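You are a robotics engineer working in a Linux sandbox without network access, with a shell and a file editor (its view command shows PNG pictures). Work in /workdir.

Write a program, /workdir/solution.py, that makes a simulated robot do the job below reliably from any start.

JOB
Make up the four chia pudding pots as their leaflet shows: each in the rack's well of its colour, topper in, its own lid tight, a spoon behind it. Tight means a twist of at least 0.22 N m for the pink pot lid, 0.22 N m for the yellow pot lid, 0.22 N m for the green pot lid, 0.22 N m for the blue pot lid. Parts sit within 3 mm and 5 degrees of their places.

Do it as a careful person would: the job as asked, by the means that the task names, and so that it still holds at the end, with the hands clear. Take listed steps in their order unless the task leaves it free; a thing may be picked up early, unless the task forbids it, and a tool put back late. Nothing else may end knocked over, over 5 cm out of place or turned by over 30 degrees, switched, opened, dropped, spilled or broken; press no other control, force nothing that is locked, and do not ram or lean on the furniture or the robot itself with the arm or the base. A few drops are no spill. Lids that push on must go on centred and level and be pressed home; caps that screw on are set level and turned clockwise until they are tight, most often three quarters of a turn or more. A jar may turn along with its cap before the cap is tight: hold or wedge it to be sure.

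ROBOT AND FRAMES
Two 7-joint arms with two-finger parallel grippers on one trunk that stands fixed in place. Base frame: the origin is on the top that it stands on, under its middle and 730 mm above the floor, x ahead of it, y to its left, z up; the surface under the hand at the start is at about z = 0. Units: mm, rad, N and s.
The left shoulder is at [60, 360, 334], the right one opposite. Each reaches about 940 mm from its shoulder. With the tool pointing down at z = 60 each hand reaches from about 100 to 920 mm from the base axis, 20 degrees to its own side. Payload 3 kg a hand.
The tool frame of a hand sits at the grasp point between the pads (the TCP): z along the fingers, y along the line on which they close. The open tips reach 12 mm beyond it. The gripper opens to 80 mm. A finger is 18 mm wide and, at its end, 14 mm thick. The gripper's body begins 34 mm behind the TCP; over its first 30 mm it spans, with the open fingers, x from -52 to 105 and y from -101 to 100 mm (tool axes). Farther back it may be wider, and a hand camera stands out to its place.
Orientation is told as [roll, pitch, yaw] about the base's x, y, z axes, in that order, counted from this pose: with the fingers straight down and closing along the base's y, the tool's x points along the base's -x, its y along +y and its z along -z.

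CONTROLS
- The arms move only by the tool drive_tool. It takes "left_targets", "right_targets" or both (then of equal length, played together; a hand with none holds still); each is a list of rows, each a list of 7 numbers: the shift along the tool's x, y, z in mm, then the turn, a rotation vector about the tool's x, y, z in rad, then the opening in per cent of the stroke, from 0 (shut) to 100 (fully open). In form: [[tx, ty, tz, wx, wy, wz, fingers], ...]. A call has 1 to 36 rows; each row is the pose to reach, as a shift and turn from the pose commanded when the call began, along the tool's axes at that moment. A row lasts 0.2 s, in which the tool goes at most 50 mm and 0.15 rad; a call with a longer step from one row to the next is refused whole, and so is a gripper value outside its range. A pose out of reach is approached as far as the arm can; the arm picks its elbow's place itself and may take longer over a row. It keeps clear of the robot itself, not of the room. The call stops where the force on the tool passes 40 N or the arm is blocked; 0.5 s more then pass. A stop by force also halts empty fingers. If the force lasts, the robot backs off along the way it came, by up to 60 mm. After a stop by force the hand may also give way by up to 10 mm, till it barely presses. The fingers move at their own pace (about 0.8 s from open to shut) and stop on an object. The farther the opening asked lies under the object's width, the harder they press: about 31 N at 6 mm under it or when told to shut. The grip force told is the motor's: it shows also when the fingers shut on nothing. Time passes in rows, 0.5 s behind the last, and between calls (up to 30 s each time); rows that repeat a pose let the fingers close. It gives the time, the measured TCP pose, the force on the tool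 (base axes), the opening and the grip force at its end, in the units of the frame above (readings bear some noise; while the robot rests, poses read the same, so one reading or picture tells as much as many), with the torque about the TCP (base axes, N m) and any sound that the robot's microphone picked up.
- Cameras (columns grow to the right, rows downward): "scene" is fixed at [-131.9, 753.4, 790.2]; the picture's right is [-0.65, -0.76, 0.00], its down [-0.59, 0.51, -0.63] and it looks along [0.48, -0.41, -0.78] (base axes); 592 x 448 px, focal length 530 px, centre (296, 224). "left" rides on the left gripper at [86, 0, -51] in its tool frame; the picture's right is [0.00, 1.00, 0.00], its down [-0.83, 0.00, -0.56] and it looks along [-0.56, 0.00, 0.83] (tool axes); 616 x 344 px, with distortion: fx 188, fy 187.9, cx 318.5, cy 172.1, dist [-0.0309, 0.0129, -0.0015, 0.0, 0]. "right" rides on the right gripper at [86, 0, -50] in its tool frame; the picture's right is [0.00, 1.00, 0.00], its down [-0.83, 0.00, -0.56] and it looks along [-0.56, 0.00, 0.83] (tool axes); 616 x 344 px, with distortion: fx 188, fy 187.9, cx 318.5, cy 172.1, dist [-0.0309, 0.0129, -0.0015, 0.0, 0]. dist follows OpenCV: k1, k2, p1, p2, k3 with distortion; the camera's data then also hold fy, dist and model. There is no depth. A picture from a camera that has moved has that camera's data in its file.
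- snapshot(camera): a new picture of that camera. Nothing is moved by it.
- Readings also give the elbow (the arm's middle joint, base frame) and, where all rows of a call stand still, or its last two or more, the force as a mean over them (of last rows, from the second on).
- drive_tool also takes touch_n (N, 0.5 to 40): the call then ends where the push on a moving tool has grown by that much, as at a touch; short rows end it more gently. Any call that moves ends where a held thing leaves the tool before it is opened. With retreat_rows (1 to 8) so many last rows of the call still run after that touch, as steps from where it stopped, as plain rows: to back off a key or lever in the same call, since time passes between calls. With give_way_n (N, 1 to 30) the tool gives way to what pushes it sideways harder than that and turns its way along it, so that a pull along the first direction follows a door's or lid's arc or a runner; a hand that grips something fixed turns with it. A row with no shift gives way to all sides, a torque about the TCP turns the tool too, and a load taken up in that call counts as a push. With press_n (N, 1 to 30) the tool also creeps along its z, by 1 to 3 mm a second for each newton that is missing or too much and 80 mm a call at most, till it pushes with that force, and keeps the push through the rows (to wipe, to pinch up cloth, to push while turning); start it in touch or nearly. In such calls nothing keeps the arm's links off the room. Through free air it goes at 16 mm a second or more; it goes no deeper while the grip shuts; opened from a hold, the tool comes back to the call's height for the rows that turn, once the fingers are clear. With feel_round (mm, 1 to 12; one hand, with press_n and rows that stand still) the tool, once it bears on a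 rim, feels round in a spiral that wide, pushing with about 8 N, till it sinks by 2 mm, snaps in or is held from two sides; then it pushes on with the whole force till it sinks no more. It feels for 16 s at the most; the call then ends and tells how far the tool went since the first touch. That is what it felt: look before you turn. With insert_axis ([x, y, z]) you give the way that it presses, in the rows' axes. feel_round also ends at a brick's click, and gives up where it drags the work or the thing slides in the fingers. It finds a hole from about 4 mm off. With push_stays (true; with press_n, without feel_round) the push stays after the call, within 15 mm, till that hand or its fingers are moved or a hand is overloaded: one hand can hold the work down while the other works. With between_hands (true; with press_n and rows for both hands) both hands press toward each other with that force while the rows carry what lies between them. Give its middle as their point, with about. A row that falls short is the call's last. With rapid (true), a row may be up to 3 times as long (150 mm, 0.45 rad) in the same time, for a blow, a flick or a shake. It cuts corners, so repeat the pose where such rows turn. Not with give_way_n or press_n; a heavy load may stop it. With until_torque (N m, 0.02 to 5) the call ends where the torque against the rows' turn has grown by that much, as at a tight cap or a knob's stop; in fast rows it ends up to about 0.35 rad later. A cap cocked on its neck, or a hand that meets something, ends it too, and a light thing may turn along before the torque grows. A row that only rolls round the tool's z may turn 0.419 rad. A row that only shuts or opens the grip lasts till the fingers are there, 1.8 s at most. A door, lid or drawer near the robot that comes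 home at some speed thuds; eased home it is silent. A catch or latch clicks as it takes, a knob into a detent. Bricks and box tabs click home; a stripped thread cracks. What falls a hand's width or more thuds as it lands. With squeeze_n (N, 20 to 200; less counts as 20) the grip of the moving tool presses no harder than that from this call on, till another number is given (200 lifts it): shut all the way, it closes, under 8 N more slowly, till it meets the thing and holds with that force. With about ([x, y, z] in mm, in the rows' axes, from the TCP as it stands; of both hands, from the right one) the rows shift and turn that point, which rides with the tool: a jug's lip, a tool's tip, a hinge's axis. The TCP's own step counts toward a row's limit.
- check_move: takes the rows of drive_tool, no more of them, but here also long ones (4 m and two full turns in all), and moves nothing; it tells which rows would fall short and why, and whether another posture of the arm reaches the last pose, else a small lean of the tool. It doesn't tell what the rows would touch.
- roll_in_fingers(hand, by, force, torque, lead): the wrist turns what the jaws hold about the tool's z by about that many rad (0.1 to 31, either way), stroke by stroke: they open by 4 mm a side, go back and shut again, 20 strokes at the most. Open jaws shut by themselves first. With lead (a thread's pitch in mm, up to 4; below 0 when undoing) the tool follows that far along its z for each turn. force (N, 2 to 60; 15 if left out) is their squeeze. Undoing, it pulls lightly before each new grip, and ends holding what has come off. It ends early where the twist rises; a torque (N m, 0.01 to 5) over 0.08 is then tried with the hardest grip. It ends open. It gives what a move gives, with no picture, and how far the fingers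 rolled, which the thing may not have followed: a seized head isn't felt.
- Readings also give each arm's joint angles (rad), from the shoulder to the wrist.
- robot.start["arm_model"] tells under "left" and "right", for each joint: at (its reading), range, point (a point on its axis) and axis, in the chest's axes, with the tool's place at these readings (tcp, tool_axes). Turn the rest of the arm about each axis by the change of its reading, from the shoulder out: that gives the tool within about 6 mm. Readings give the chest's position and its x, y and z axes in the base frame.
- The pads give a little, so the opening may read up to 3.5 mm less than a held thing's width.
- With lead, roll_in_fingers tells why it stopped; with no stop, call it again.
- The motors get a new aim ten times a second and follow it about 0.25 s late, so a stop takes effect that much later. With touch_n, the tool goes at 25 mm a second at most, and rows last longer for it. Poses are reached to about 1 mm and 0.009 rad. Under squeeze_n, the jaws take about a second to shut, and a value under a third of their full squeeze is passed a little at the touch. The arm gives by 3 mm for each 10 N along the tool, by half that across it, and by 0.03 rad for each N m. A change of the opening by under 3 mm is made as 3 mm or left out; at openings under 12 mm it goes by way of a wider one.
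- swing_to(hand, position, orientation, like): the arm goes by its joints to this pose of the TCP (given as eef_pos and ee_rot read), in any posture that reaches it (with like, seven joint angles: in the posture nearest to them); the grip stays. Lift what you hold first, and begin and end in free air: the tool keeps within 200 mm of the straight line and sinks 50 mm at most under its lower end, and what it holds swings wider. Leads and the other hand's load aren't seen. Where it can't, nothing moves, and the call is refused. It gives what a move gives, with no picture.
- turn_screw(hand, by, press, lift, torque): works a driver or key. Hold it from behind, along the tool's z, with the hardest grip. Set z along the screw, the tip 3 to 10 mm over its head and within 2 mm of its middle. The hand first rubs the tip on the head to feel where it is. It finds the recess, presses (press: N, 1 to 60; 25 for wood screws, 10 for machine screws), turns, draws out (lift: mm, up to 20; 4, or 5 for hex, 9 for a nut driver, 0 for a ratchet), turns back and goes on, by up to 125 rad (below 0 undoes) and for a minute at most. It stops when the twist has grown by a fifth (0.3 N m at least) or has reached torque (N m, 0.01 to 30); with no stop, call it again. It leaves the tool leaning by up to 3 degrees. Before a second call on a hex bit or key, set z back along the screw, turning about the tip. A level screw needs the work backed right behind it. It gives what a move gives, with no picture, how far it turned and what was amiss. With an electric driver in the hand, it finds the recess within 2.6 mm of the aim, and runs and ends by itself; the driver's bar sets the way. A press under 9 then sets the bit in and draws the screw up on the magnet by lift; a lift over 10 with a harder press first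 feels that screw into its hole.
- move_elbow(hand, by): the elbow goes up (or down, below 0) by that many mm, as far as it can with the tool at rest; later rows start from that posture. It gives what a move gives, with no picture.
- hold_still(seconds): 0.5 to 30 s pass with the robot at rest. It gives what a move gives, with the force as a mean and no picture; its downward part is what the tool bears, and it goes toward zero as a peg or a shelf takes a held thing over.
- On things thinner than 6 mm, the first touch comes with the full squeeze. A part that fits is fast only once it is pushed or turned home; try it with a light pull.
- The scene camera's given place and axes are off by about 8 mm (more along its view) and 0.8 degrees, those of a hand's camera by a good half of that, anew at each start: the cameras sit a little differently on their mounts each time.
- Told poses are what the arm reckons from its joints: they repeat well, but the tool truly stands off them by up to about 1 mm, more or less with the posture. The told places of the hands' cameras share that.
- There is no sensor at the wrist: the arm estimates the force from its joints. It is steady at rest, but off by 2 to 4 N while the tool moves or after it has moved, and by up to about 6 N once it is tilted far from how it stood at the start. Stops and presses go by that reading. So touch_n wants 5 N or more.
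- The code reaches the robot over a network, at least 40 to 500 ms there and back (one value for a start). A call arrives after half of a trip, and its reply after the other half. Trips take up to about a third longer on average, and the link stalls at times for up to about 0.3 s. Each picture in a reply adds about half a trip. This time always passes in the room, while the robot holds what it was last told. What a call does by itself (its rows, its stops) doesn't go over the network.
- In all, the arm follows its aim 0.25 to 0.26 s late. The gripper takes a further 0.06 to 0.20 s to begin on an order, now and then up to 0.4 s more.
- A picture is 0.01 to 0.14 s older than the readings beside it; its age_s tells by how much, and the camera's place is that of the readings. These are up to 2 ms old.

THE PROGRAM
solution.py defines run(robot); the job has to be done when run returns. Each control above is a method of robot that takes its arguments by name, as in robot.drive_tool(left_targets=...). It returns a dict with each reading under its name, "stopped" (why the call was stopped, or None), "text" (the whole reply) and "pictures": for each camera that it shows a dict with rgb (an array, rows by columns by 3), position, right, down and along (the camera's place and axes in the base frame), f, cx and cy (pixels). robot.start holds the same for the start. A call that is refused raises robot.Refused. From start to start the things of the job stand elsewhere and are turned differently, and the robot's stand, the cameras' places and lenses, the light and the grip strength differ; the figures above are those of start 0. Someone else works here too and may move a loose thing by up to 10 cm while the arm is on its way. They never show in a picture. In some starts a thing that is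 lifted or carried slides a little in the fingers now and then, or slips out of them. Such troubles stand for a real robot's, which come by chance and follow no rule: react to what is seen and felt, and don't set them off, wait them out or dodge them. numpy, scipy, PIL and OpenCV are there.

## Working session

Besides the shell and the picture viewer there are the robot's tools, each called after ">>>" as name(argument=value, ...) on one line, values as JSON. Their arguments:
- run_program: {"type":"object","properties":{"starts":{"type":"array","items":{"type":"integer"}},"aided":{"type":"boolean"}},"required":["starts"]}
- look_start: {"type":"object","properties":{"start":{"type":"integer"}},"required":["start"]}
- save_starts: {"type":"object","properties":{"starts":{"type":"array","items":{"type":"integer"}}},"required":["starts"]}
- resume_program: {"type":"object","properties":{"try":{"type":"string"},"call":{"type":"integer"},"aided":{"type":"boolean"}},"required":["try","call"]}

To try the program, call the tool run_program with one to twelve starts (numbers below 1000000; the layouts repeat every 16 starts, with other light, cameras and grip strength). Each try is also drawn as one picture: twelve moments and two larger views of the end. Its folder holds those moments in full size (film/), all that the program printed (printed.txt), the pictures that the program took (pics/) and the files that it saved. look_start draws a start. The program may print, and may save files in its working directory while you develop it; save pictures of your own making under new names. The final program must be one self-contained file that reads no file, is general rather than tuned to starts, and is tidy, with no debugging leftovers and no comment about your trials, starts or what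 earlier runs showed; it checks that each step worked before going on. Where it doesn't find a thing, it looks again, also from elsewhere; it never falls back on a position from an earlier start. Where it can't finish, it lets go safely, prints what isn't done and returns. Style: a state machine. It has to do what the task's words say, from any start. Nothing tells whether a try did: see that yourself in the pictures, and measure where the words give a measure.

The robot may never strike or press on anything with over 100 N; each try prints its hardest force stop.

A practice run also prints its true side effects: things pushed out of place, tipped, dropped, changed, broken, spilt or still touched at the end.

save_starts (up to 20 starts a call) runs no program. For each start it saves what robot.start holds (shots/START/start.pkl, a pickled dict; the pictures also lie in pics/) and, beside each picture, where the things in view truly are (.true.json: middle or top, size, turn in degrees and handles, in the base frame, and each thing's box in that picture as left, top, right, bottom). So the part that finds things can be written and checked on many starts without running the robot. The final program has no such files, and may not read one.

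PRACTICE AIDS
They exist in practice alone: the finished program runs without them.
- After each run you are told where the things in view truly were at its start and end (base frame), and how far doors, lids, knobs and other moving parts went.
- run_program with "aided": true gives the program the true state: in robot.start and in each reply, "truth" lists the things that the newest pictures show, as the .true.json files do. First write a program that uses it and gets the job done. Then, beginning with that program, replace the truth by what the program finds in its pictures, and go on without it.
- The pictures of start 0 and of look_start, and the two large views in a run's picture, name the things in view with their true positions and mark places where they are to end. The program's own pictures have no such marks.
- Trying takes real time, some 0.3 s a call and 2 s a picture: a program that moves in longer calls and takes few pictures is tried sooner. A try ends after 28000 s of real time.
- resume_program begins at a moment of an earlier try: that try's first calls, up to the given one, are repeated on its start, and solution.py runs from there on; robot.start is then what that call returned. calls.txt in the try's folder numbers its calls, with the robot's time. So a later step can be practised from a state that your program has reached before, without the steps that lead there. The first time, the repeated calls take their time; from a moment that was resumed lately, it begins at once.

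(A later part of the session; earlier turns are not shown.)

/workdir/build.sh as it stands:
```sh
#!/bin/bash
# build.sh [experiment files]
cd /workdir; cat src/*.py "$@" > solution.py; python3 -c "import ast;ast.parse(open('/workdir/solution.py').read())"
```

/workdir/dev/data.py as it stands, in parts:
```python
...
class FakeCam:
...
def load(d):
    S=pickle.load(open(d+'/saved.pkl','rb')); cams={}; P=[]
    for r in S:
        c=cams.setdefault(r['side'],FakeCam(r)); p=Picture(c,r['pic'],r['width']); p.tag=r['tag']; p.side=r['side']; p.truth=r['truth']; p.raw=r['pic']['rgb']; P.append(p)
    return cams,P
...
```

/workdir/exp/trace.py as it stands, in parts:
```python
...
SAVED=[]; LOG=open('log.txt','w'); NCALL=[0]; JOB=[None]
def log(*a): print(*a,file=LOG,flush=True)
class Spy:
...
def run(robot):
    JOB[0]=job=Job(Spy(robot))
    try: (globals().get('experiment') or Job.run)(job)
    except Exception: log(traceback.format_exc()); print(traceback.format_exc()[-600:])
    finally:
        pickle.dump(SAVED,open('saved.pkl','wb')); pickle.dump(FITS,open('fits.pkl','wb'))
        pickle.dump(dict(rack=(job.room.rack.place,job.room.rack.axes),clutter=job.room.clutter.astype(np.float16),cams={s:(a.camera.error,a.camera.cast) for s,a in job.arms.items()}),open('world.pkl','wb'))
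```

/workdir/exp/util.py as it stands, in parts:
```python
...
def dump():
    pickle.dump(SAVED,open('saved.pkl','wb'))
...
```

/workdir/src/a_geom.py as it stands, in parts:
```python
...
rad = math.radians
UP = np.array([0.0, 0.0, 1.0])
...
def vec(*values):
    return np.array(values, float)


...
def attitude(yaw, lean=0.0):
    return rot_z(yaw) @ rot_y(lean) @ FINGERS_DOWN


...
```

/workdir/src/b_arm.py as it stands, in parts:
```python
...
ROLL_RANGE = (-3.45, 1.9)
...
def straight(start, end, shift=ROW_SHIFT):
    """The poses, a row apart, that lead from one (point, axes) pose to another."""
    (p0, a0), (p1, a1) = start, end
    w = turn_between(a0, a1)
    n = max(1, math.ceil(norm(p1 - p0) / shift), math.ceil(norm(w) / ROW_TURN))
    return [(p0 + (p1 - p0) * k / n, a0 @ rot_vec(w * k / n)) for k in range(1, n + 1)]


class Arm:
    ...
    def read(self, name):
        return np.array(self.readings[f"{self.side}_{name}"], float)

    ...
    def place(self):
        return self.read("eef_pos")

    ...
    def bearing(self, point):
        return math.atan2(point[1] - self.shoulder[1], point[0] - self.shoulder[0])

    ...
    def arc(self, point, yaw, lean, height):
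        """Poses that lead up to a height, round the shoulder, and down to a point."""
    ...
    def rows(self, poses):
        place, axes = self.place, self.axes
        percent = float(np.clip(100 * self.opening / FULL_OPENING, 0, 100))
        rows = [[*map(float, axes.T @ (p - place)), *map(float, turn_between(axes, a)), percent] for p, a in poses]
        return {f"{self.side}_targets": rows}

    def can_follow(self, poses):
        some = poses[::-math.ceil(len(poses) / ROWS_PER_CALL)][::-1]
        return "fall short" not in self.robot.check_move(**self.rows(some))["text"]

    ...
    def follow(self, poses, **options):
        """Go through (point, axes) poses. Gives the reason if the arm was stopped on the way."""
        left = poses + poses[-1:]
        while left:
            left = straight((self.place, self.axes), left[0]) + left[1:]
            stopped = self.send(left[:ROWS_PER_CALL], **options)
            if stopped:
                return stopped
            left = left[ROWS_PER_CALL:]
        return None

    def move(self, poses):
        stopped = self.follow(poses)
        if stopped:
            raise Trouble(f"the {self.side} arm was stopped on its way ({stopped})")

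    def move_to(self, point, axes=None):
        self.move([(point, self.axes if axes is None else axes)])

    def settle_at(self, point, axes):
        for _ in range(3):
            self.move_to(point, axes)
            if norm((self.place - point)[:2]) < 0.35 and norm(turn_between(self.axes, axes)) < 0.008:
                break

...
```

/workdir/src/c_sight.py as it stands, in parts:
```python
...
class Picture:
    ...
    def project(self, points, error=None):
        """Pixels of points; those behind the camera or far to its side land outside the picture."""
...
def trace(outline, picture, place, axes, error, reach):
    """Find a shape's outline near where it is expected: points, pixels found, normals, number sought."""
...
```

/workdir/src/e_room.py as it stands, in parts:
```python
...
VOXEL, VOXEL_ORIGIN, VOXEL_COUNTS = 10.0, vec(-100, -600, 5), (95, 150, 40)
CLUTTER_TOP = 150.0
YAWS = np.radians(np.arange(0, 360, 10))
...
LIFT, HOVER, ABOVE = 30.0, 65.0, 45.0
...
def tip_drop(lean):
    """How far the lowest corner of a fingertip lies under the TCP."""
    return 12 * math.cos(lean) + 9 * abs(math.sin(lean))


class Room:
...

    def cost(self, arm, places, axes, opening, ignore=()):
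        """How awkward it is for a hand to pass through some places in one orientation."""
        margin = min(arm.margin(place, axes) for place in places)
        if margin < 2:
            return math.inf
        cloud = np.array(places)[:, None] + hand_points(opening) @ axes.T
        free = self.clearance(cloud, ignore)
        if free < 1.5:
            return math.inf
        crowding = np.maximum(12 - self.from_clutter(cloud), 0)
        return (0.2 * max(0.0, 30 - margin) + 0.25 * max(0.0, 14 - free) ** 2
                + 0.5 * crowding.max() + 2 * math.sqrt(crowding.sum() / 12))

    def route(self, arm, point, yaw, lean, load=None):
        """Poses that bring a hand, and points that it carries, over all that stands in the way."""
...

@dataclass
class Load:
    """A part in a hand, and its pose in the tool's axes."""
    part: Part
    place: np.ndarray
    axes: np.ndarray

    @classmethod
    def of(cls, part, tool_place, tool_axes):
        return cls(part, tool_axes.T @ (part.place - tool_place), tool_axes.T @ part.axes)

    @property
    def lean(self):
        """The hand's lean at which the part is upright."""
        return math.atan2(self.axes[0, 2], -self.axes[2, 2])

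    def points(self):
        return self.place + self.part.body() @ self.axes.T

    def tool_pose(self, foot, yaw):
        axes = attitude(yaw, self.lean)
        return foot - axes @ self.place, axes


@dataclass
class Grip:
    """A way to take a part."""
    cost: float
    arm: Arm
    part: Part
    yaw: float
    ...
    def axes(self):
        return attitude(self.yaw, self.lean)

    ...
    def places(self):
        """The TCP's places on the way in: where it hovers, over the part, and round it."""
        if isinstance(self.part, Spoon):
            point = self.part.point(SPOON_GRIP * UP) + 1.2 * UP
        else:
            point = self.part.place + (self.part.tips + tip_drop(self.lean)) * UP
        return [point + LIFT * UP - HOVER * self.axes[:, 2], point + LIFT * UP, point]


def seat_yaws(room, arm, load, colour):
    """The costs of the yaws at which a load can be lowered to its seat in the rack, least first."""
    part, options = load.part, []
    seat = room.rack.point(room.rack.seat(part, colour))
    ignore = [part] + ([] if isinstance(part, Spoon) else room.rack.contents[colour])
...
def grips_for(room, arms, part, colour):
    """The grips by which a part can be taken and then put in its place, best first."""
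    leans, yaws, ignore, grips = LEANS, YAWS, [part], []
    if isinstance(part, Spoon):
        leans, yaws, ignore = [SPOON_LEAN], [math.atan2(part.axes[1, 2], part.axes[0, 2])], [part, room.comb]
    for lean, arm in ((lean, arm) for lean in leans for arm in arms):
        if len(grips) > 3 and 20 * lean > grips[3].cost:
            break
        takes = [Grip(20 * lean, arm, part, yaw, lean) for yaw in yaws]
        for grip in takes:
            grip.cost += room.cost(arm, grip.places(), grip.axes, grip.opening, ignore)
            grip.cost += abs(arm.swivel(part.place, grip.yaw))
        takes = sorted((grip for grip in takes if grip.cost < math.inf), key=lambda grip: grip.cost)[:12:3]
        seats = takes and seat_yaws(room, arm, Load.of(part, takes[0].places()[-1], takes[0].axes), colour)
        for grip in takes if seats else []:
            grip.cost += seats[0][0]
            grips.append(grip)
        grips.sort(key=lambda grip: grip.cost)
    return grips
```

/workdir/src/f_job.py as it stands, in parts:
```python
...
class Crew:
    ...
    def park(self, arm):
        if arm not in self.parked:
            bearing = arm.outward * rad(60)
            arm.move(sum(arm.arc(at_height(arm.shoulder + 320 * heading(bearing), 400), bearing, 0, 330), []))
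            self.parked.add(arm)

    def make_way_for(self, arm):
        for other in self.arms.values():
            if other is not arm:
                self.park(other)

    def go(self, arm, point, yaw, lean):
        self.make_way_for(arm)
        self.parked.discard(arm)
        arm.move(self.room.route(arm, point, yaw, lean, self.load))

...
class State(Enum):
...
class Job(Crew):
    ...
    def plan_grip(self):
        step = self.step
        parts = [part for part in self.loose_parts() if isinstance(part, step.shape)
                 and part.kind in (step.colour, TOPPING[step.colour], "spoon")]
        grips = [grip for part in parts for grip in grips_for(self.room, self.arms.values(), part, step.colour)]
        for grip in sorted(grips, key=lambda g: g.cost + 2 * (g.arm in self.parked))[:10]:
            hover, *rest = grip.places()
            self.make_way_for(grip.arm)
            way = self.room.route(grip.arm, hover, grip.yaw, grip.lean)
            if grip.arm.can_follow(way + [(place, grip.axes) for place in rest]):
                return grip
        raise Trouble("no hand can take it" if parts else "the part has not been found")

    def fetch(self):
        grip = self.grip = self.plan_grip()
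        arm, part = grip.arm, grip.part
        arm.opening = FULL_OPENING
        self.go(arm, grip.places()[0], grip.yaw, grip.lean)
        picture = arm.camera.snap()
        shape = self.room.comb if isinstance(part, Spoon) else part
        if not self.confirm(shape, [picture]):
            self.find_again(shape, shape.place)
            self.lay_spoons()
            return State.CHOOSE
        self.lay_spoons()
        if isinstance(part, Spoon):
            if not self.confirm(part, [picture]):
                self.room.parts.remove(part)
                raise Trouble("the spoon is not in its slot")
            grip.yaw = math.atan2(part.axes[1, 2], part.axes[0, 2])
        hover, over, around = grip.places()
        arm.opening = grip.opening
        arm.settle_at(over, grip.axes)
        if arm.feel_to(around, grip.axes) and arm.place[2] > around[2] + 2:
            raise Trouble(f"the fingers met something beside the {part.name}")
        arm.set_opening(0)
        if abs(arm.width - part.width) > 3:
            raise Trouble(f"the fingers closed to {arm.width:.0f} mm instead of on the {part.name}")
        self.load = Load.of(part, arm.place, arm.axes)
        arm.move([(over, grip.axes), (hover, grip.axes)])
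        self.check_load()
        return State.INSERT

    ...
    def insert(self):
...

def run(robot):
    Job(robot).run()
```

```bash
cd /workdir; cat runs/017_start1001/log.txt | cut -c1-170; grep -n "^ *8[0-9]\|^ *9[0-9]" runs/017_start1001/calls.txt | cut -c1-200 | head -5
```

```text
#1 l13 t3 [220.1 637.2 399.9] [60.1  0.2] F [0.2 1.4 1.5] Mz 0.09 w80.0
#2 r10 t6 [ 390.  -130.3  339.8] [-0.1 34.1] F [-0.8  1.5 -0.9] Mz 0.09 w80.0
#3 pic 0
#4 r11 t10 [389.3 130.3 339.1] [ 0.  33.9] F [-1.2 -0.2 -0.2] Mz -0.02 w80.0
#5 pic 1
#6 r36 t19 [ 255.2 -630.9  393.9] [-57.    1.8] F [-0.4  2.4  0.6] Mz -0.07 w80.0
#7 r3 t21 [ 220.6 -637.3  399.6] [-59.8  -0. ] F [ 1.1 -1.2 -1.1] Mz -0.05 w80.0
#8 l13 t24 [390.1 519.5 339.9] [-0.2 34. ] F [ 0.2  0.2 -0.5] Mz 0.03 w80.0
#9 pic 2
#10 l11 t28 [389.9 260.4 340.2] [-0.2 33.9] F [-0.1  0.3 -0.9] Mz 0.00 w80.0
#11 pic 3
   fit rack [323.7 345.2   0. ] d [-0.3 -0.8  0. ] tilt 0.0 sup 0.92 n 362
   fit rack [370.5 359.9   0. ] d [ 0.5 -0.1  0. ] tilt 0.0 sup 0.19 n 58
#12 l23 t39 [343.8 215.  179.9] [-141.9   10. ] F [-0.6  0.5  1.4] Mz 0.08 w80.0
#13 pic 4
#14 l23 t45 [344.1 355.6 180. ] [-25.8   9.7] F [ 0.1 -0.4  0.7] Mz 0.06 w80.0
#15 pic 5
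#16 l17 t50 [343.4 355.4 180. ] [64.  20.1] F [-0.7  0.2 -1.4] Mz 0.18 w80.0
#17 pic 6
   fit rack [321.6 349.6   0. ] d [-2.1  4.3  0. ] tilt 0.0 sup 0.91 n 1602
#18 l16 t56 [218.9 636.8 400. ] [60.  -0.1] F [-0.9 -0.7 -1. ] Mz 0.15 w80.0
#19 r36 t64 [487.  175.5 207.6] [-5.6  8.5] F [-2.7 -0.7  0.1] Mz -0.12 w80.0
#20 r12 t67 [340.6 319.  182.3] [ 2.5 10.5] F [2.  0.  0.6] Mz 0.02 w80.0
#21 pic 7
#22 r17 t72 [342.3 299.6 179.5] [91.7 10.2] F [-1.3  1.1  1. ] Mz -0.04 w80.0
#23 pic 8
#24 r17 t78 [340.7 339.5 180.1] [-176.9   10.3] F [-2.6 -0.7 -1.9] Mz -0.06 w80.0
#25 pic 9
   fit rack [323.2 350.1   0. ] d [1.6 0.5 0. ] tilt 0.0 sup 0.93 n 1799
   fit spoon comb [451.4 341.4   0. ] d [-2.6 -0.6  0. ] tilt 0.0 sup 0.76 n 1033
   fit spoon comb [451.4 291.7   0. ] d [-2.6 -4.3  0. ] tilt 0.0 sup 0.44 n 632
   fit pink lid [176.3 627.7   0. ] d [ 0.3 -0.3  0. ] tilt 0.0 sup 0.61 n 510
   fit yellow lid [183.5 216.2   0. ] d [-0.5  0.2  0. ] tilt 0.0 sup 0.83 n 998
   fit green lid [554.5  43.    0. ] d [ 0.5 -1.   0. ] tilt 0.0 sup 0.73 n 510
   fit blue lid [480.7 668.9   0. ] d [ 0.7 -1.1  0. ] tilt 0.0 sup 0.64 n 476
   fit pink pot [393.3  55.1   0. ] d [-0.7  1.1  0. ] tilt 0.0 sup 0.68 n 385
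   fit yellow pot [472.6 572.6   0. ] d [0.6 0.6 0. ] tilt 0.0 sup 0.83 n 424
   fit green pot [326.6 662.3   0. ] d [0.6 0.3 0. ] tilt 0.0 sup 0.67 n 280
   fit blue pot [491.9 147.5   0. ] d [-0.1 -0.5  0. ] tilt 0.0 sup 0.55 n 326
   fit strawberry topper [331.2 135.5   0. ] d [-0.8 -0.5  0. ] tilt 0.0 sup 0.92 n 576
   fit strawberry topper [320.7 571.7   0. ] d [ 0.7 -0.3  0. ] tilt 0.0 sup 0.88 n 475
   fit strawberry topper [160.6 509.5   0. ] d [ 0.6 -0.5  0. ] tilt 0.0 sup 0.77 n 300
   fit strawberry topper [ 95.3 103.3   0. ] d [-0.7 -0.7  0. ] tilt 0.0 sup 0.82 n 297
   fit granola topper [331.2 135.5   0. ] d [-0.8 -0.5  0. ] tilt 0.0 sup 0.92 n 576
   fit granola topper [160.6 509.5   0. ] d [ 0.6 -0.5  0. ] tilt 0.0 sup 0.77 n 300
   fit granola topper [ 95.3 103.3   0. ] d [-0.7 -0.7  0. ] tilt 0.0 sup 0.82 n 297
   fit strawberry topper [160.6 509.5   0. ] d [ 0.6 -0.5  0. ] tilt 0.0 sup 0.77 n 300
   fit strawberry topper [ 95.3 103.3   0. ] d [-0.7 -0.7  0. ] tilt 0.0 sup 0.82 n 297
   fit granola topper [160.6 509.5   0. ] d [ 0.6 -0.5  0. ] tilt 0.0 sup 0.77 n 300
== fetch pink pot in its well
#26 r36 t114 [ 520.2 -481.5  377.2] [25.1  3.8] F [-0.5  0.  -1.7] Mz 0.02 w80.0
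#27 r16 t118 [ 220.8 -638.2  400.9] [-59.9   0.1] F [-2.2 -0.5  0.3] Mz 0.01 w80.0
   plan_grip left [393.3  55.1   0. ] cost 6 yaw 290 lean 16
#29 l30 t126 [398.5  38.6 155.1] [-69.9  16.3] F [-1.4  0.1  0.6] Mz 0.12 w80.0
#30 pic 10
   fit pink pot [393.3  55.1   0. ] d [0. 0. 0.] tilt 0.0 sup 0.00 n 0
#31 l8 t129 [404.3 -36.2 270.5] [-42.8  34. ] F [-0.5  0.5 -1.6] Mz 0.08 w80.0
#32 pic 11
#33 l7 t132 [485.4  52.6 270.1] [-42.5  34. ] F [0.3 0.8 0.7] Mz 0.01 w80.0
#34 pic 12
#35 l30 t140 [216.5 635.2 399.5] [60.3 -0.2] F [0.8 0.7 0.7] Mz 0.11 w80.0
#36 r23 t146 [ 388.6 -129.5  339.6] [ 0.  34.1] F [-0.6 -0.1 -0.6] Mz 0.03 w80.0
#37 pic 13
#38 r11 t150 [390.1 129.6 339.6] [ 0.1 34.1] F [-0.3 -1.4  0.2] Mz -0.03 w80.0
#39 pic 14
#40 r36 t159 [ 253.7 -630.1  396.3] [-57.4   1.7] F [-0.5 -0.5  0. ] Mz 0.16 w80.0
#41 r3 t160 [ 219.9 -637.2  400.3] [-59.7   0.3] F [ 1.1 -0.4  0.6] Mz 0.09 w80.0
#42 l13 t164 [389.8 520.3 339. ] [ 0.2 34.1] F [0.2 0.  1.5] Mz -0.14 w80.0
#43 pic 15
#44 l11 t168 [389.  260.1 340.1] [-0.3 34.4] F [-0.7 -0.3 -0.4] Mz -0.03 w80.0
#45 pic 16
   fit pink pot [392.8  55.2   0. ] d [ 0.8 -0.8  0. ] tilt 0.0 sup 0.51 n 147
== fetch yellow pot in its well
   plan_grip left [472.6 572.6   0. ] cost 9 yaw 0 lean 24
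#47 l15 t175 [499.1 572.5 154.6] [-0.1 24. ] F [ 1.5 -0.3 -1.2] Mz 0.01 w80.0
#48 pic 17
   fit yellow pot [472.6 572.6   0. ] d [0. 0. 0.] tilt 0.0 sup 0.00 n 0
#49 l7 t178 [562.1 551.1 270. ] [27.3 33.7] F [-0.2  0.2  0.4] Mz 0.04 w80.0
#50 pic 18
#51 l7 t181 [507.5 658.  270. ] [27.2 34.1] F [ 0.9  1.1 -0.9] Mz 0.02 w80.0
#52 pic 19
   fit yellow pot [611.  418.2   0. ] d [0.4 1.7 0. ] tilt 0.0 sup 0.16 n 23
   fit yellow pot [550.6 424.6   0. ] d [0. 0. 0.] tilt 0.0 sup 0.00 n 0
   fit yellow pot [640.6 538.6   0. ] d [0. 0. 0.] tilt 0.0 sup 0.00 n 0
   fit yellow pot [624.6 542.6   0. ] d [0. 0. 0.] tilt 0.0 sup 0.00 n 0
   fit yellow pot [565.  402.1   0. ] d [-1.6 -2.5  0. ] tilt 0.0 sup 0.02 n 3
   fit yellow pot [580.6 458.6   0. ] d [0. 0. 0.] tilt 0.0 sup 0.00 n 0
#53 l13 t186 [219.5 636.4 400. ] [60.  0.] F [-0.7  0.3  0.3] Mz 0.01 w80.0
#54 r23 t191 [ 389.5 -130.6  337. ] [-0.1 33.9] F [-1.5 -0.8  0.8] Mz -0.05 w80.0
#55 pic 20
#56 r11 t195 [389.5 130.3 339.9] [ 0.  33.9] F [-1.5  0.  -2.1] Mz -0.04 w80.0
#57 pic 21
#58 r36 t204 [ 256.4 -631.   394.8] [-56.8   2. ] F [-1.4  0.1  0.7] Mz -0.06 w80.0
#59 r3 t206 [ 219.7 -636.6  399.7] [-60.4  -0.2] F [-1.8  0.7  0.9] Mz 0.06 w80.0
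#60 l13 t210 [390.6 520.4 340. ] [ 0.2 34.2] F [-0.5  0.2  0.5] Mz 0.05 w80.0
#61 pic 22
#62 l11 t214 [390.2 260.3 340.4] [ 0.2 33.8] F [-0.4  0.2 -0.3] Mz 0.01 w80.0
#63 pic 23
   fit yellow pot [472.3 572.7   0. ] d [0.3 0.7 0. ] tilt 0.0 sup 0.76 n 170
== fetch green pot in its well
   plan_grip left [326.6 662.3   0. ] cost 8 yaw 50 lean 16
#65 l17 t222 [339.  675.7 156.4] [50.1 16.1] F [ 0.9 -0.3  0.8] Mz 0.07 w80.0
#66 pic 24
   fit green pot [326.6 662.3   0. ] d [0. 0. 0.] tilt 0.0 sup 0.00 n 0
#67 l7 t225 [418.4 674.6 269.7] [48.1 33.7] F [-0.4  1.8 -1.1] Mz -0.06 w80.0
#68 pic 25
#69 l7 t228 [327.3 754.5 270. ] [48.5 34.2] F [2.1 0.8 0.2] Mz -0.07 w80.0
#70 pic 26
#71 l9 t232 [220.5 636.6 399.6] [60.4 -0.1] F [0.5 2.  1.3] Mz 0.12 w80.0
#72 r23 t237 [ 388.1 -129.4  340.5] [ 0.2 34.1] F [0.7 1.9 0.2] Mz 0.14 w80.0
#73 pic 27
#74 r11 t241 [389.7 129.8 340.4] [-0.2 34.2] F [-0.5  1.4  0.8] Mz 0.05 w80.0
#75 pic 28
#76 r36 t250 [ 257.6 -630.4  396.1] [-56.9   1.4] F [-0.1  0.9 -0.9] Mz 0.01 w80.0
#77 r3 t252 [ 219.5 -637.2  400.2] [-60.    0.2] F [-1.1 -0.1 -0.4] Mz -0.06 w80.0
#78 l13 t255 [389.7 519.4 340.9] [-0.3 34. ] F [ 0.8  2.6 -0.8] Mz 0.17 w80.0
#79 pic 29
#80 l11 t260 [390.2 259.9 339.4] [ 0.1 34. ] F [-0.1  1.8 -0.4] Mz 0.27 w80.0
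#81 pic 30
   fit green pot [326.2 662.5   0. ] d [0.2 0.5 0. ] tilt 0.0 sup 0.55 n 123
== fetch blue pot in its well
#82 l17 t266 [219.9 637.6 400.9] [59.9 -0.3] F [1.2 0.6 1.1] Mz 0.08 w80.0
   plan_grip right [491.9 147.5   0. ] cost 0 yaw 50 lean 0
#84 r36 t275 [540.5  63.2 174.9] [41.7  0.3] F [-0.5  0.7 -0.2] Mz -0.12 w80.0
#85 r5 t277 [491.4 148.  156.8] [49.9 -0.2] F [-1.2  0.5 -0.7] Mz 0.12 w80.0
#86 pic 31
   fit blue pot [493.1 148.4   0. ] d [1.2 0.9 0. ] tilt 0.0 sup 0.89 n 57
#87 r3 t280 [492.8 148.1  91.8] [50.3  0.1] F [1.1 1.3 0.4] Mz -0.02 w72.0
#88 r2 t281 [492.6 148.2  93.1] [49.8  0.1] F [ 0.9  1.9 -0.8] Mz -0.05 w72.0
#89 r2 t282 [493.4 148.9  91.5] [49.8  0.1] F [-0.4  0.3  1. ] Mz -0.08 w72.0
#90 r8 t285 [493.2 148.9  62.2] [50.3 -0.3] F [-1.1 -0.3 -0.6] Mz 0.01 w72.0 touch_n=7.0
#91 r2 t287 [493.1 149.   62.3] [50.3 -0.3] F [-1.4  0.5 -0.3] Mz 0.02 w53.6
== recover blue pot in its well
== finish blue pot in its well
#93 r36 t296 [ 421.2 -568.3  379.3] [-29.7   0.1] F [-0.7  1.3 -1. ] Mz -0.03 w53.6
#94 r10 t299 [ 219.7 -636.3  400.3] [-60.    0.1] F [-0.4 -1.2 -1.5] Mz 0.00 w53.6
80:80 259.5 s drive_tool
81:81 260.0 s snapshot
82:82 266.2 s drive_tool
83:83 266.9 s check_move
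84:84 275.2 s drive_tool
```

```bash
cd /workdir; cat >> dev/data.py <<'EOF'
def loadrun(d):
    S=pickle.load(open(d+'/saved.pkl','rb')); W=pickle.load(open(d+'/world.pkl','rb')); cams={}; P=[]
    for r in S:
        if r['side'] not in cams:
            c=cams[r['side']]=FakeCam(r); c.error,c.cast=W['cams'][r['side']]
        p=Picture(cams[r['side']],r['pic'],r['width']); p.tag=r['tag']; p.side=r['side']; p.truth=r['truth']; p.raw=r['pic']['rgb']; p.call=r['call']; P.append(p)
    return P,W
def crop(p,point,half,size=400,gamma=.75):
    c=p.project(np.array(point,float)); z=size/(2*half); M=np.array([[z,0,-(c[0]-half)*z],[0,z,-(c[1]-half)*z]])
    im=cv2.warpAffine(p.raw[...,::-1].copy(),M,(size,size),flags=cv2.INTER_CUBIC)
    return (255*(im/255.)**gamma).astype(np.uint8)[::-1,::-1].copy()
EOF
python3 - <<'EOF'
exec(open('/workdir/dev/data.py').read())
P,W=loadrun('runs/017_start1001')
ims=[crop(P[i],c,55) for i,c in ((10,(393,55,60)),(17,(473,572,60)),(24,(327,662,60)),(31,(492,148,60)))]
cl=W['clutter'].astype(float); h=(cl<0).sum(2)*10
im=cv2.applyColorMap((h*1.6).astype(np.uint8),cv2.COLORMAP_TURBO)[::-1,::-1]
im=cv2.resize(im,(1200,760),interpolation=cv2.INTER_NEAREST); im=np.hstack([im,np.zeros((760,400,3),np.uint8)])
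cv2.imwrite('v/a.png',cv2.resize(np.vstack([np.hstack(ims),im]),None,fx=.8,fy=.8,interpolation=cv2.INTER_AREA))
EOF
```

```text
(no output)
```

View /workdir/v/a.png

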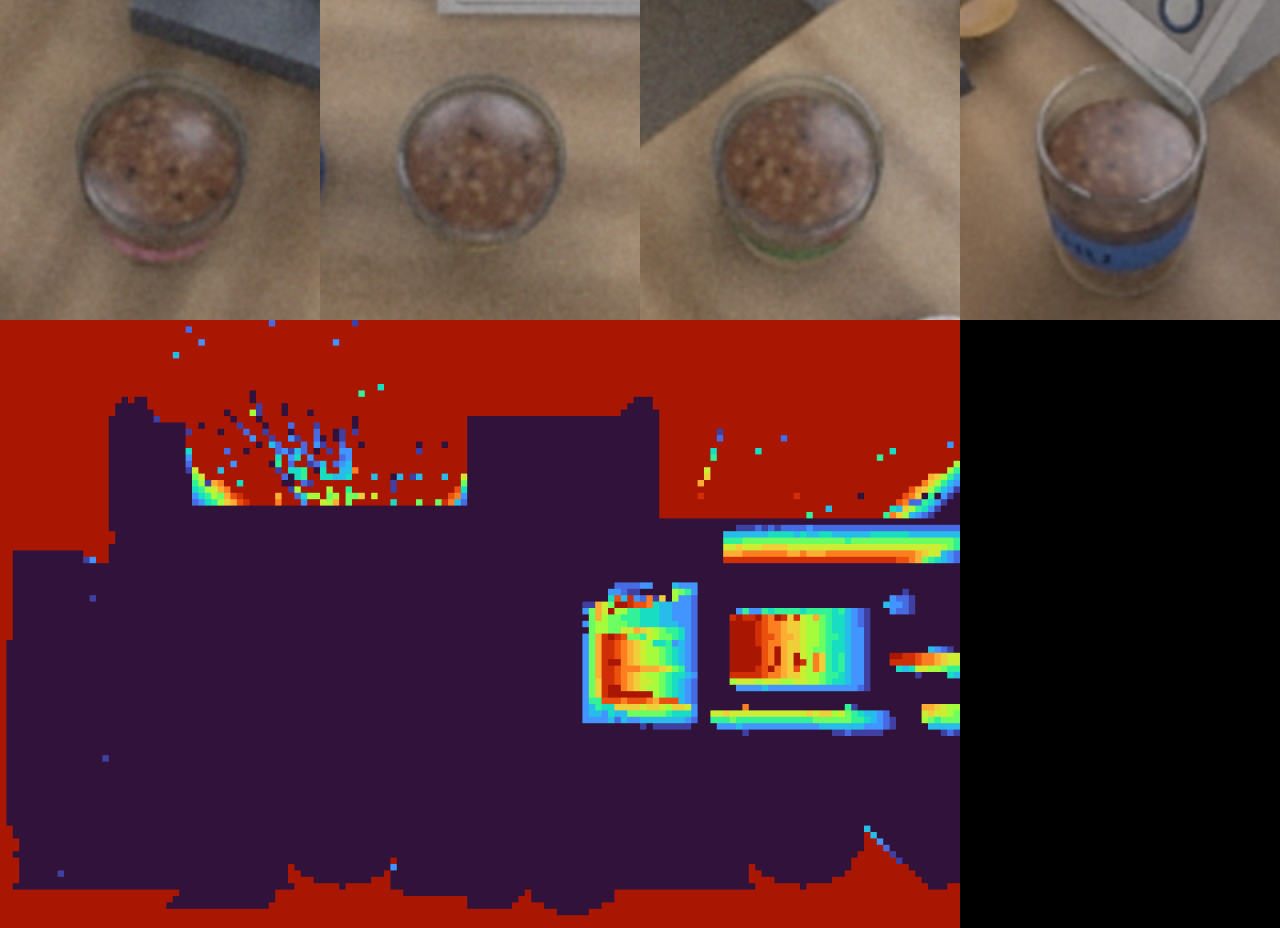

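```bash
cd /workdir; python3 - <<'EOF'
s=open('src/b_arm.py').read()
s=s.replace('''        left = poses + poses[-1:]
        while left:
            left = straight((self.place, self.axes), left[0]) + left[1:]
''','''        left = [row for pair in zip(poses, poses[1:] + poses[-1:]) for row in straight(*pair)]
        left.insert(0, poses[0])
        while left:
            left = straight((self.place, self.axes), left[0]) + left[1:]
''')
open('src/b_arm.py','w').write(s)
EOF
cat > exp/e5.py <<'EOF'
def experiment(job):
    a=job.arms['left']; job.park(job.arms['right'])
    def probe():
        out=[]
        for r in (290,275,260,245,230,215):
            t=job.robot.check_move(**a.rows([(vec(60+r,360,a.place[2]),a.axes)]))['text']
            out.append('%d:%s'%(r,'ok' if 'short' not in t else t.split('short by')[1][:6]))
        print(a.place,'elbow',a.read('elbow'),a.read('joint angles').round(2).tolist(),out)
    for by in (-60,-60,-60,-60):
        a.move(sum(a.arc(vec(380,360,130),0,0,200),[])) if by==-60 and a.place[2]>150 else None
        probe()
        a.readings=job.robot.move_elbow(hand='left',by=by); print(a.readings['text'][:120])
    probe()
    a.move_to(vec(305,360,130),attitude(0)); probe()
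    for y in (90,-90,0):
        a.move_to(vec(305,360,130),attitude(rad(y))); print(a.place,a.read('elbow'),a.read('joint angles').round(2).tolist())
    a.move_to(vec(420,360,200),attitude(0)); probe()
EOF
./build.sh exp/trace.py exp/e5.py
```

```text
(no output)
```

>>> run_program(starts=[1001])

```text
start 1001: the program ran to its end; ended at 13 s after 3 calls; force stops 0; side effects: none; picture: runs/018_start1001/film.png
truly, at the start (base frame, mm): white pot rack middle [323.0, 350.0, 20.0], turned -90.0 degrees; pink pudding pot middle [393.0, 56.0, 39.0], turned -93.0 degrees; strawberry topper middle [95.0, 103.0, 13.0], turned -115.0 degrees; bamboo spoon middle [467.0, 411.0, 20.0], turned 90.0 degrees; yellow pudding pot middle [473.0, 572.0, 39.0], turned -122.0 degrees; granola topper middle [161.0, 510.0, 13.0], turned -113.0 degrees; bamboo spoon middle [467.0, 365.0, 20.0], turned 90.0 degrees; green pudding pot middle [327.0, 662.0, 39.0], turned -92.0 degrees; strawberry topper middle [321.0, 572.0, 13.0], turned -73.0 degrees; bamboo spoon middle [467.0, 319.0, 20.0], turned 90.0 degrees; blue pudding pot middle [492.0, 148.0, 39.0], turned -75.0 degrees; granola topper middle [332.0, 136.0, 13.0], turned -86.0 degrees; bamboo spoon middle [467.0, 273.0, 20.0], turned 90.0 degrees; pink pot lid middle [176.0, 628.0, 14.0], turned 97.0 degrees; yellow pot lid middle [184.0, 216.0, 14.0], turned -72.0 degrees; green pot lid middle [555.0, 43.0, 14.0], turned -69.0 degrees
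truly, at the end (base frame, mm): white pot rack middle [323.0, 350.0, 20.0], turned -90.0 degrees; pink pudding pot middle [393.0, 56.0, 39.0], turned -93.0 degrees; bamboo spoon middle [467.0, 411.0, 20.0], turned 90.0 degrees; yellow pudding pot middle [473.0, 572.0, 39.0], turned -122.0 degrees; bamboo spoon middle [467.0, 365.0, 20.0], turned 90.0 degrees; green pudding pot middle [327.0, 662.0, 39.0], turned -92.0 degrees; strawberry topper middle [321.0, 572.0, 13.0], turned -73.0 degrees; bamboo spoon middle [467.0, 319.0, 20.0], turned 90.0 degrees; blue pudding pot middle [492.0, 148.0, 39.0], turned -75.0 degrees; granola topper middle [332.0, 136.0, 13.0], turned -86.0 degrees; bamboo spoon middle [467.0, 273.0, 20.0], turned 90.0 degrees; green pot lid middle [555.0, 43.0, 14.0], turned -69.0 degrees; blue pot lid middle [481.0, 669.0, 14.0], turned -71.0 degrees; grey spoon comb middle [452.0, 342.0, 10.0], turned -90.0 degrees; pudding leaflet middle [634.0, 380.0, 89.0], turned -90.0 degrees; silver pole middle [413.0, -60.0, 80.0], turned -90.0 degrees
Traceback (most recent call last):
  File "solution.py", line 1460, in run
    try: (globals().get('experiment') or Job.run)(job)
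         ~~~~~~~~~~~~~~~~~~~~~~~~~~~~~~~~~~~~~~~~^^^^^
  File "solution.py", line 1475, in experiment
    probe()
    ~~~~~^^
  File "solution.py", line 1470, in probe
    t=job.robot.check_move(**a.rows([(vec(60+r,360,a.place[2]),a.axes)]))['text']
      ^^^^^^^^^
AttributeError: 'Job' object has no attribute 'robot'. Did you mean: 'room'?
```

```bash
cd /workdir; sed -i 's/job.robot/a.robot/g' exp/e5.py; sed -i 's/CLUTTER_TOP = 150.0/CLUTTER_TOP = 180.0/' src/e_room.py; ./build.sh exp/trace.py exp/e5.py
```

```text
(no output)
```

>>> resume_program(try="runs/018_start1001", call=2)

```text
start 1001: the program crashed; ended at 10 s after 0 calls; force stops 0; side effects: none; picture: runs/019_start1001/film.png
truly, at the start (base frame, mm): white pot rack middle [323.0, 350.0, 20.0], turned -90.0 degrees; pink pudding pot middle [393.0, 56.0, 39.0], turned -93.0 degrees; strawberry topper middle [95.0, 103.0, 13.0], turned -115.0 degrees; bamboo spoon middle [467.0, 411.0, 20.0], turned 90.0 degrees; yellow pudding pot middle [473.0, 572.0, 39.0], turned -122.0 degrees; granola topper middle [161.0, 510.0, 13.0], turned -113.0 degrees; bamboo spoon middle [467.0, 365.0, 20.0], turned 90.0 degrees; green pudding pot middle [327.0, 662.0, 39.0], turned -92.0 degrees; strawberry topper middle [321.0, 572.0, 13.0], turned -73.0 degrees; bamboo spoon middle [467.0, 319.0, 20.0], turned 90.0 degrees; blue pudding pot middle [492.0, 148.0, 39.0], turned -75.0 degrees; granola topper middle [332.0, 136.0, 13.0], turned -86.0 degrees; bamboo spoon middle [467.0, 273.0, 20.0], turned 90.0 degrees; pink pot lid middle [176.0, 628.0, 14.0], turned 97.0 degrees; yellow pot lid middle [184.0, 216.0, 14.0], turned -72.0 degrees; green pot lid middle [555.0, 43.0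, 14.0], turned -69.0 degrees
truly, at the end (base frame, mm): white pot rack middle [323.0, 350.0, 20.0], turned -90.0 degrees; pink pudding pot middle [393.0, 56.0, 39.0], turned -93.0 degrees; bamboo spoon middle [467.0, 411.0, 20.0], turned 90.0 degrees; yellow pudding pot middle [473.0, 572.0, 39.0], turned -122.0 degrees; bamboo spoon middle [467.0, 365.0, 20.0], turned 90.0 degrees; green pudding pot middle [327.0, 662.0, 39.0], turned -92.0 degrees; strawberry topper middle [321.0, 572.0, 13.0], turned -73.0 degrees; bamboo spoon middle [467.0, 319.0, 20.0], turned 90.0 degrees; blue pudding pot middle [492.0, 148.0, 39.0], turned -75.0 degrees; granola topper middle [332.0, 136.0, 13.0], turned -86.0 degrees; bamboo spoon middle [467.0, 273.0, 20.0], turned 90.0 degrees; green pot lid middle [555.0, 43.0, 14.0], turned -69.0 degrees; blue pot lid middle [481.0, 669.0, 14.0], turned -71.0 degrees; grey spoon comb middle [452.0, 342.0, 10.0], turned -90.0 degrees; pudding leaflet middle [634.0, 380.0, 89.0], turned -90.0 degrees
Traceback (most recent call last):
  File "solution.py", line 1459, in run
    JOB[0]=job=Job(Spy(robot))
               ~~~^^^^^^^^^^^^
  File "solution.py", line 1191, in __init__
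    super().__init__(robot)
    ~~~~~~~~~~~~~~~~^^^^^^^
  File "solution.py", line 1029, in __init__
    self.arms = {side: Arm(robot, side) for side in ("right", "left")}
                       ~~~^^^^^^^^^^^^^
  File "solution.py", line 112, in __init__
    self.camera = Camera(self)
                  ~~~~~~^^^^^^
  File "solution.py", line 277, in __init__
    place, axes = told_pose(arm.robot.start["pictures"][arm.side])
                            ~~~~~~~~~~~~~~~~~~~~~~~~~~~^^^^^^^^^^
KeyError: 'right'
```

>>> run_program(starts=[1001])

```text
start 1001: the program ran to its end; ended at 48 s after 54 calls; force stops 0; side effects: none; picture: runs/020_start1001/film.png
truly, at the start (base frame, mm): white pot rack middle [323.0, 350.0, 20.0], turned -90.0 degrees; pink pudding pot middle [393.0, 56.0, 39.0], turned -93.0 degrees; strawberry topper middle [95.0, 103.0, 13.0], turned -115.0 degrees; bamboo spoon middle [467.0, 411.0, 20.0], turned 90.0 degrees; yellow pudding pot middle [473.0, 572.0, 39.0], turned -122.0 degrees; granola topper middle [161.0, 510.0, 13.0], turned -113.0 degrees; bamboo spoon middle [467.0, 365.0, 20.0], turned 90.0 degrees; green pudding pot middle [327.0, 662.0, 39.0], turned -92.0 degrees; strawberry topper middle [321.0, 572.0, 13.0], turned -73.0 degrees; bamboo spoon middle [467.0, 319.0, 20.0], turned 90.0 degrees; blue pudding pot middle [492.0, 148.0, 39.0], turned -75.0 degrees; granola topper middle [332.0, 136.0, 13.0], turned -86.0 degrees; bamboo spoon middle [467.0, 273.0, 20.0], turned 90.0 degrees; pink pot lid middle [176.0, 628.0, 14.0], turned 97.0 degrees; yellow pot lid middle [184.0, 216.0, 14.0], turned -72.0 degrees; green pot lid middle [555.0, 43.0, 14.0], turned -69.0 degrees
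truly, at the end (base frame, mm): white pot rack middle [323.0, 350.0, 20.0], turned -90.0 degrees; pink pudding pot middle [393.0, 56.0, 39.0], turned -93.0 degrees; bamboo spoon middle [467.0, 411.0, 20.0], turned 90.0 degrees; yellow pudding pot middle [473.0, 572.0, 39.0], turned -122.0 degrees; bamboo spoon middle [467.0, 365.0, 20.0], turned 90.0 degrees; green pudding pot middle [327.0, 662.0, 39.0], turned -92.0 degrees; strawberry topper middle [321.0, 572.0, 13.0], turned -73.0 degrees; bamboo spoon middle [467.0, 319.0, 20.0], turned 90.0 degrees; blue pudding pot middle [492.0, 148.0, 39.0], turned -75.0 degrees; granola topper middle [332.0, 136.0, 13.0], turned -86.0 degrees; bamboo spoon middle [467.0, 273.0, 20.0], turned 90.0 degrees; green pot lid middle [555.0, 43.0, 14.0], turned -69.0 degrees; blue pot lid middle [481.0, 669.0, 14.0], turned -71.0 degrees; grey spoon comb middle [452.0, 342.0, 10.0], turned -90.0 degrees; pudding leaflet middle [634.0, 380.0, 89.0], turned -90.0 degrees; silver pole middle [413.0, -60.0, 80.0], turned -90.0 degrees
[380.2 359.2 130.3] elbow [ 69.1 346.1 660.1] [-0.16, -0.23, 0.19, 2.98, 0.11, 0.4, -0.07] ['290:ok', '275:ok', '260: 5.0 m', '245: 20.0 ', '230: 37.0 ', '215: 51.0 ']
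clock: 18.1
left_eef_pos: [380.2, 359.3, 130.4]
left_ee_rot: [0.0, 0.0, 0.0]
left_ft_force: [-0.2, 1.1, 2.1]
left_moment
[380.2 359.3 130.4] elbow [ 54.  174.9 603.1] [-1.09, -0.61, 1.35, 2.89, 1.04, 0.7, -0.7] ['290:ok', '275:ok', '260: 5.0 m', '245: 20.0 ', '230: 35.0 ', '215: 50.0 ']
clock: 22.6
left_eef_pos: [380.4, 359.4, 130.5]
left_ee_rot: [0.0, 0.0, 0.002]
left_ft_force: [-0.4, 1.2, 1.8]
left_mome
[380.4 359.4 130.5] elbow [ 42.1 110.1 543. ] [-1.17, -0.88, 1.46, 2.87, 1.25, 0.94, -0.82] ['290:ok', '275:ok', '260: 5.0 m', '245: 20.0 ', '230: 35.0 ', '215: 50.0 ']
clock: 27.1
left_eef_pos: [380.3, 359.4, 130.4]
left_ee_rot: [0.0, 0.0, 0.002]
left_ft_force: [0.1, 0.9, 1.9]
left_momen
[380.3 359.4 130.4] elbow [ 35.   76.1 493.9] [-1.19, -1.06, 1.5, 2.85, 1.35, 1.1, -0.87] ['290:ok', '275:ok', '260: 5.0 m', '245: 20.0 ', '230: 57.0 ', '215: 50.0 ']
clock: 31.6
left_eef_pos: [380.4, 359.4, 130.5]
left_ee_rot: [0.0, 0.0, 0.002]
left_ft_force: [-0.7, 0.2, 1.4]
left_mome
[380.4 359.4 130.5] elbow [ 30.1  50.9 436.9] [-1.21, -1.25, 1.52, 2.85, 1.43, 1.28, -0.9] ['290:ok', '275:ok', '260: 5.0 m', '245: 22.0 ', '230: 45.0 ', '215: 53.0 ']
[327.4 360.  130.1] elbow [-26.   93.7 504. ] [-0.96, -1.05, 1.4, 3.02, 1.34, 1.07, -0.83] ['290:ok', '275:ok', '260: 7.0 m', '245: 22.0 ', '230: 37.0 ', '215: 52.0 ']
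[324.1 360.7 129.9] [-27.7  97.  505.9] [-0.95, -1.04, 1.4, 3.03, 1.33, 1.07, -0.58]
[324.1 360.6 129.8] [-27.7  97.  505.9] [-0.95, -1.04, 1.39, 3.03, 1.33, 1.06, -0.59]
[324.1 360.6 129.8] [-27.7  97.  505.9] [-0.95, -1.04, 1.39, 3.03, 1.33, 1.06, -0.59]
[419.6 359.4 200.1] elbow [ 42.1  94.9 523.8] [-1.2, -1.0, 1.28, 2.73, 1.07, 1.16, -0.77] ['290:ok', '275:ok', '260:ok', '245: 16.0 ', '230: 31.0 ', '215: 45.0 ']
```

```bash
cd /workdir; python3 - <<'EOF'
s=open('src/e_room.py').read()
s=s.replace('''        return [point + LIFT * UP - HOVER * self.axes[:, 2], point + LIFT * UP, point]
''','''        return [point + LIFT * UP - HOVER * self.axes[:, 2], point + LIFT * UP, point]

    def lookout(self):
        """Where the hand waits to look: a leaning camera sees a pot's band only from the side."""
        aside = 80 if isinstance(self.part, Pot) and self.lean > 0 else 0
        return self.places()[0] + aside * self.axes[:, 1]
''')
s=s.replace("room.cost(arm, grip.places(), grip.axes, grip.opening, ignore)","room.cost(arm, [grip.lookout(), *grip.places()], grip.axes, grip.opening, ignore)")
s=s.rstrip('\n')+'''


@dataclass
class Sweep:
    """The yaws, from first down to last, through which a hand can turn about a point's vertical."""
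    arm: Arm
    lean: float
    first: float
    last: float

    @property
    def span(self):
        return self.first - self.last


def sweeps_for(room, arms, foot, tips, opening, ignore, leans):
    """All free sweeps of fingers whose tips are at some height over a place."""
    sweeps = []
    for lean, arm in ((lean, arm) for lean in leans for arm in arms):
        point = foot + (tips + tip_drop(lean)) * UP
        yaws = arm.bearing(point) + arm.outward * np.arange(*ROLL_RANGE, rad(5))
        places = [point + up * UP for up in (-6, 10, 40)]
        free = [room.cost(arm, places, attitude(yaw, lean), opening, ignore, 6) < 40 for yaw in yaws]
        runs, _ = ndimage.label(free)
        sweeps += [Sweep(arm, lean, yaws[run].max(), yaws[run].min()) for run in ndimage.find_objects(runs)]
    return sweeps


'''
s=s.replace("def cost(self, arm, places, axes, opening, ignore=()):","def cost(self, arm, places, axes, opening, ignore=(), least_margin=2):").replace("if margin < 2:","if margin < least_margin:")
open('src/e_room.py','w').write(s)

s=open('src/f_job.py').read()
s=s.replace('''            hover, *rest = grip.places()
            self.make_way_for(grip.arm)
            way = self.room.route(grip.arm, hover, grip.yaw, grip.lean)
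            if grip.arm.can_follow(way + [(place, grip.axes) for place in rest]):''','''            self.make_way_for(grip.arm)
            way = self.room.route(grip.arm, grip.lookout(), grip.yaw, grip.lean)
            if grip.arm.can_follow(way + [(place, grip.axes) for place in grip.places()]):''')
s=s.replace("self.go(arm, grip.places()[0], grip.yaw, grip.lean)","self.go(arm, grip.lookout(), grip.yaw, grip.lean)")
s=s.replace('''        arm.opening = grip.opening
        arm.settle_at(over, grip.axes)
''','''        arm.opening = grip.opening
        arm.move([(hover, grip.axes), (over, grip.axes)])
''')
open('src/f_job.py','w').write(s)

s=open('exp/trace.py').read()
s=s.replace('''def run(robot):
    JOB[0]=job=Job(Spy(robot))
''','''import io,zlib,base64,enum
STATES={}
class Pk(pickle.Pickler):
    def persistent_id(s,o):
        if isinstance(o,Spy): return 'ROBOT'
        if isinstance(o,State): return 'State.'+o.name
        if isinstance(o,type) and globals().get(o.__name__) is o and o.__module__==Job.__module__: return o.__name__
        if o is JOB[0].refused: return 'REFUSED'
    def reducer_override(s,o):
        if type(o).__module__==Job.__module__ and not isinstance(o,(type,State)): return object.__new__,(type(o),),o.__dict__
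        return NotImplemented
def freeze(job):
    for a in job.arms.values(): a.readings={k:v for k,v in a.readings.items() if k not in('pictures','truth','text')}
    c=job.room.clutter; job.room.clutter=np.clip(c,-5,40).round().astype(np.int8)
    b=io.BytesIO(); Pk(b).dump(job); job.room.clutter=c; STATES[NCALL[0]]=base64.b85encode(zlib.compress(b.getvalue())).decode()
_choose=Job.choose
def _ch(self):
    freeze(self); log('STATE',NCALL[0]); return _choose(self)
Job.choose=_ch
def thaw(blob,spy):
    class Un(pickle.Unpickler):
        def persistent_load(s,i): return spy if i=='ROBOT' else spy.Refused if i=='REFUSED' else eval(i)
    job=Un(io.BytesIO(zlib.decompress(base64.b85decode(blob)))).load(); job.room.clutter=job.room.clutter.astype(float)
    Job.look_round=lambda self: State.CHOOSE
    return job
def run(robot):
    if 'BLOB' in globals(): NCALL[0]=BLOBCALL; JOB[0]=job=thaw(BLOB,Spy(robot))
    else: JOB[0]=job=Job(Spy(robot))
''').replace("        pickle.dump(SAVED,open","        pickle.dump(STATES,open('states.pkl','wb')); pickle.dump(SAVED,open")
open('exp/trace.py','w').write(s)
EOF
cat > res.sh <<'EOF'
#!/bin/bash
# res.sh rundir call [experiment files]
cd /workdir; python3 -c "
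import pickle; S=pickle.load(open('$1/states.pkl','rb')); open('exp/blob.py','w').write('BLOBCALL=$2\nBLOB=%r\n'%S[$2])"; shift; shift; ./build.sh exp/trace.py exp/blob.py "$@"
EOF
chmod +x res.sh; ./build.sh exp/trace.py
```

```text
(no output)
```

>>> run_program(starts=[1001])

```text
start 1001: the program ran to its end; ended at 641 s after 214 calls; force stops 0; side effects: cp lid1 is still touched; picture: runs/021_start1001/film.png
truly, at the start (base frame, mm): white pot rack middle [323.0, 350.0, 20.0], turned -90.0 degrees; pink pudding pot middle [393.0, 56.0, 39.0], turned -93.0 degrees; strawberry topper middle [95.0, 103.0, 13.0], turned -115.0 degrees; bamboo spoon middle [467.0, 411.0, 20.0], turned 90.0 degrees; yellow pudding pot middle [473.0, 572.0, 39.0], turned -122.0 degrees; granola topper middle [161.0, 510.0, 13.0], turned -113.0 degrees; bamboo spoon middle [467.0, 365.0, 20.0], turned 90.0 degrees; green pudding pot middle [327.0, 662.0, 39.0], turned -92.0 degrees; strawberry topper middle [321.0, 572.0, 13.0], turned -73.0 degrees; bamboo spoon middle [467.0, 319.0, 20.0], turned 90.0 degrees; blue pudding pot middle [492.0, 148.0, 39.0], turned -75.0 degrees; granola topper middle [332.0, 136.0, 13.0], turned -86.0 degrees; bamboo spoon middle [467.0, 273.0, 20.0], turned 90.0 degrees; pink pot lid middle [176.0, 628.0, 14.0], turned 97.0 degrees; yellow pot lid middle [184.0, 216.0, 14.0], turned -72.0 degrees; green pot lid middle [555.0, 43.0, 14.0], turned -69.0 degrees
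truly, at the end (base frame, mm): white pot rack middle [322.0, 352.0, 20.0], turned -90.0 degrees; pink pudding pot middle [307.0, 481.0, 45.0], turned 25.0 degrees; strawberry topper middle [308.0, 309.0, 84.0], turned -135.0 degrees; bamboo spoon middle [467.0, 411.0, 20.0], turned 90.0 degrees; yellow pudding pot middle [306.0, 395.0, 45.0], turned -162.0 degrees; granola topper middle [306.0, 222.0, 84.0], turned 147.0 degrees; bamboo spoon middle [467.0, 365.0, 20.0], turned 90.0 degrees; green pudding pot middle [308.0, 309.0, 45.0], turned 178.0 degrees; strawberry topper middle [306.0, 481.0, 84.0], turned -85.0 degrees; bamboo spoon middle [467.0, 319.0, 20.0], turned 90.0 degrees; blue pudding pot middle [307.0, 222.0, 45.0], turned -56.0 degrees; granola topper middle [306.0, 395.0, 84.0], turned 14.0 degrees; bamboo spoon middle [467.0, 273.0, 20.0], turned 90.0 degrees; pink pot lid middle [307.0, 481.0, 91.0], turned 67.0 degrees; yellow pot lid middle [222.0, -637.0, 393.0], turned -141.0 degrees; green pot lid middle [555.0, 43.0, 14.0], turned -69.0 degrees
yellow lid on: the yellow lid does not go in
Not done: spoon behind the pink pot; spoon facing the pink pot; yellow lid on; yellow lid tight; spoon behind the yellow pot; spoon facing the yellow pot; green lid on; green lid tight; spoon behind the green pot; spoon facing the green pot; blue lid on; blue lid tight; spoon behind the blue pot; spoon facing the blue pot
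```

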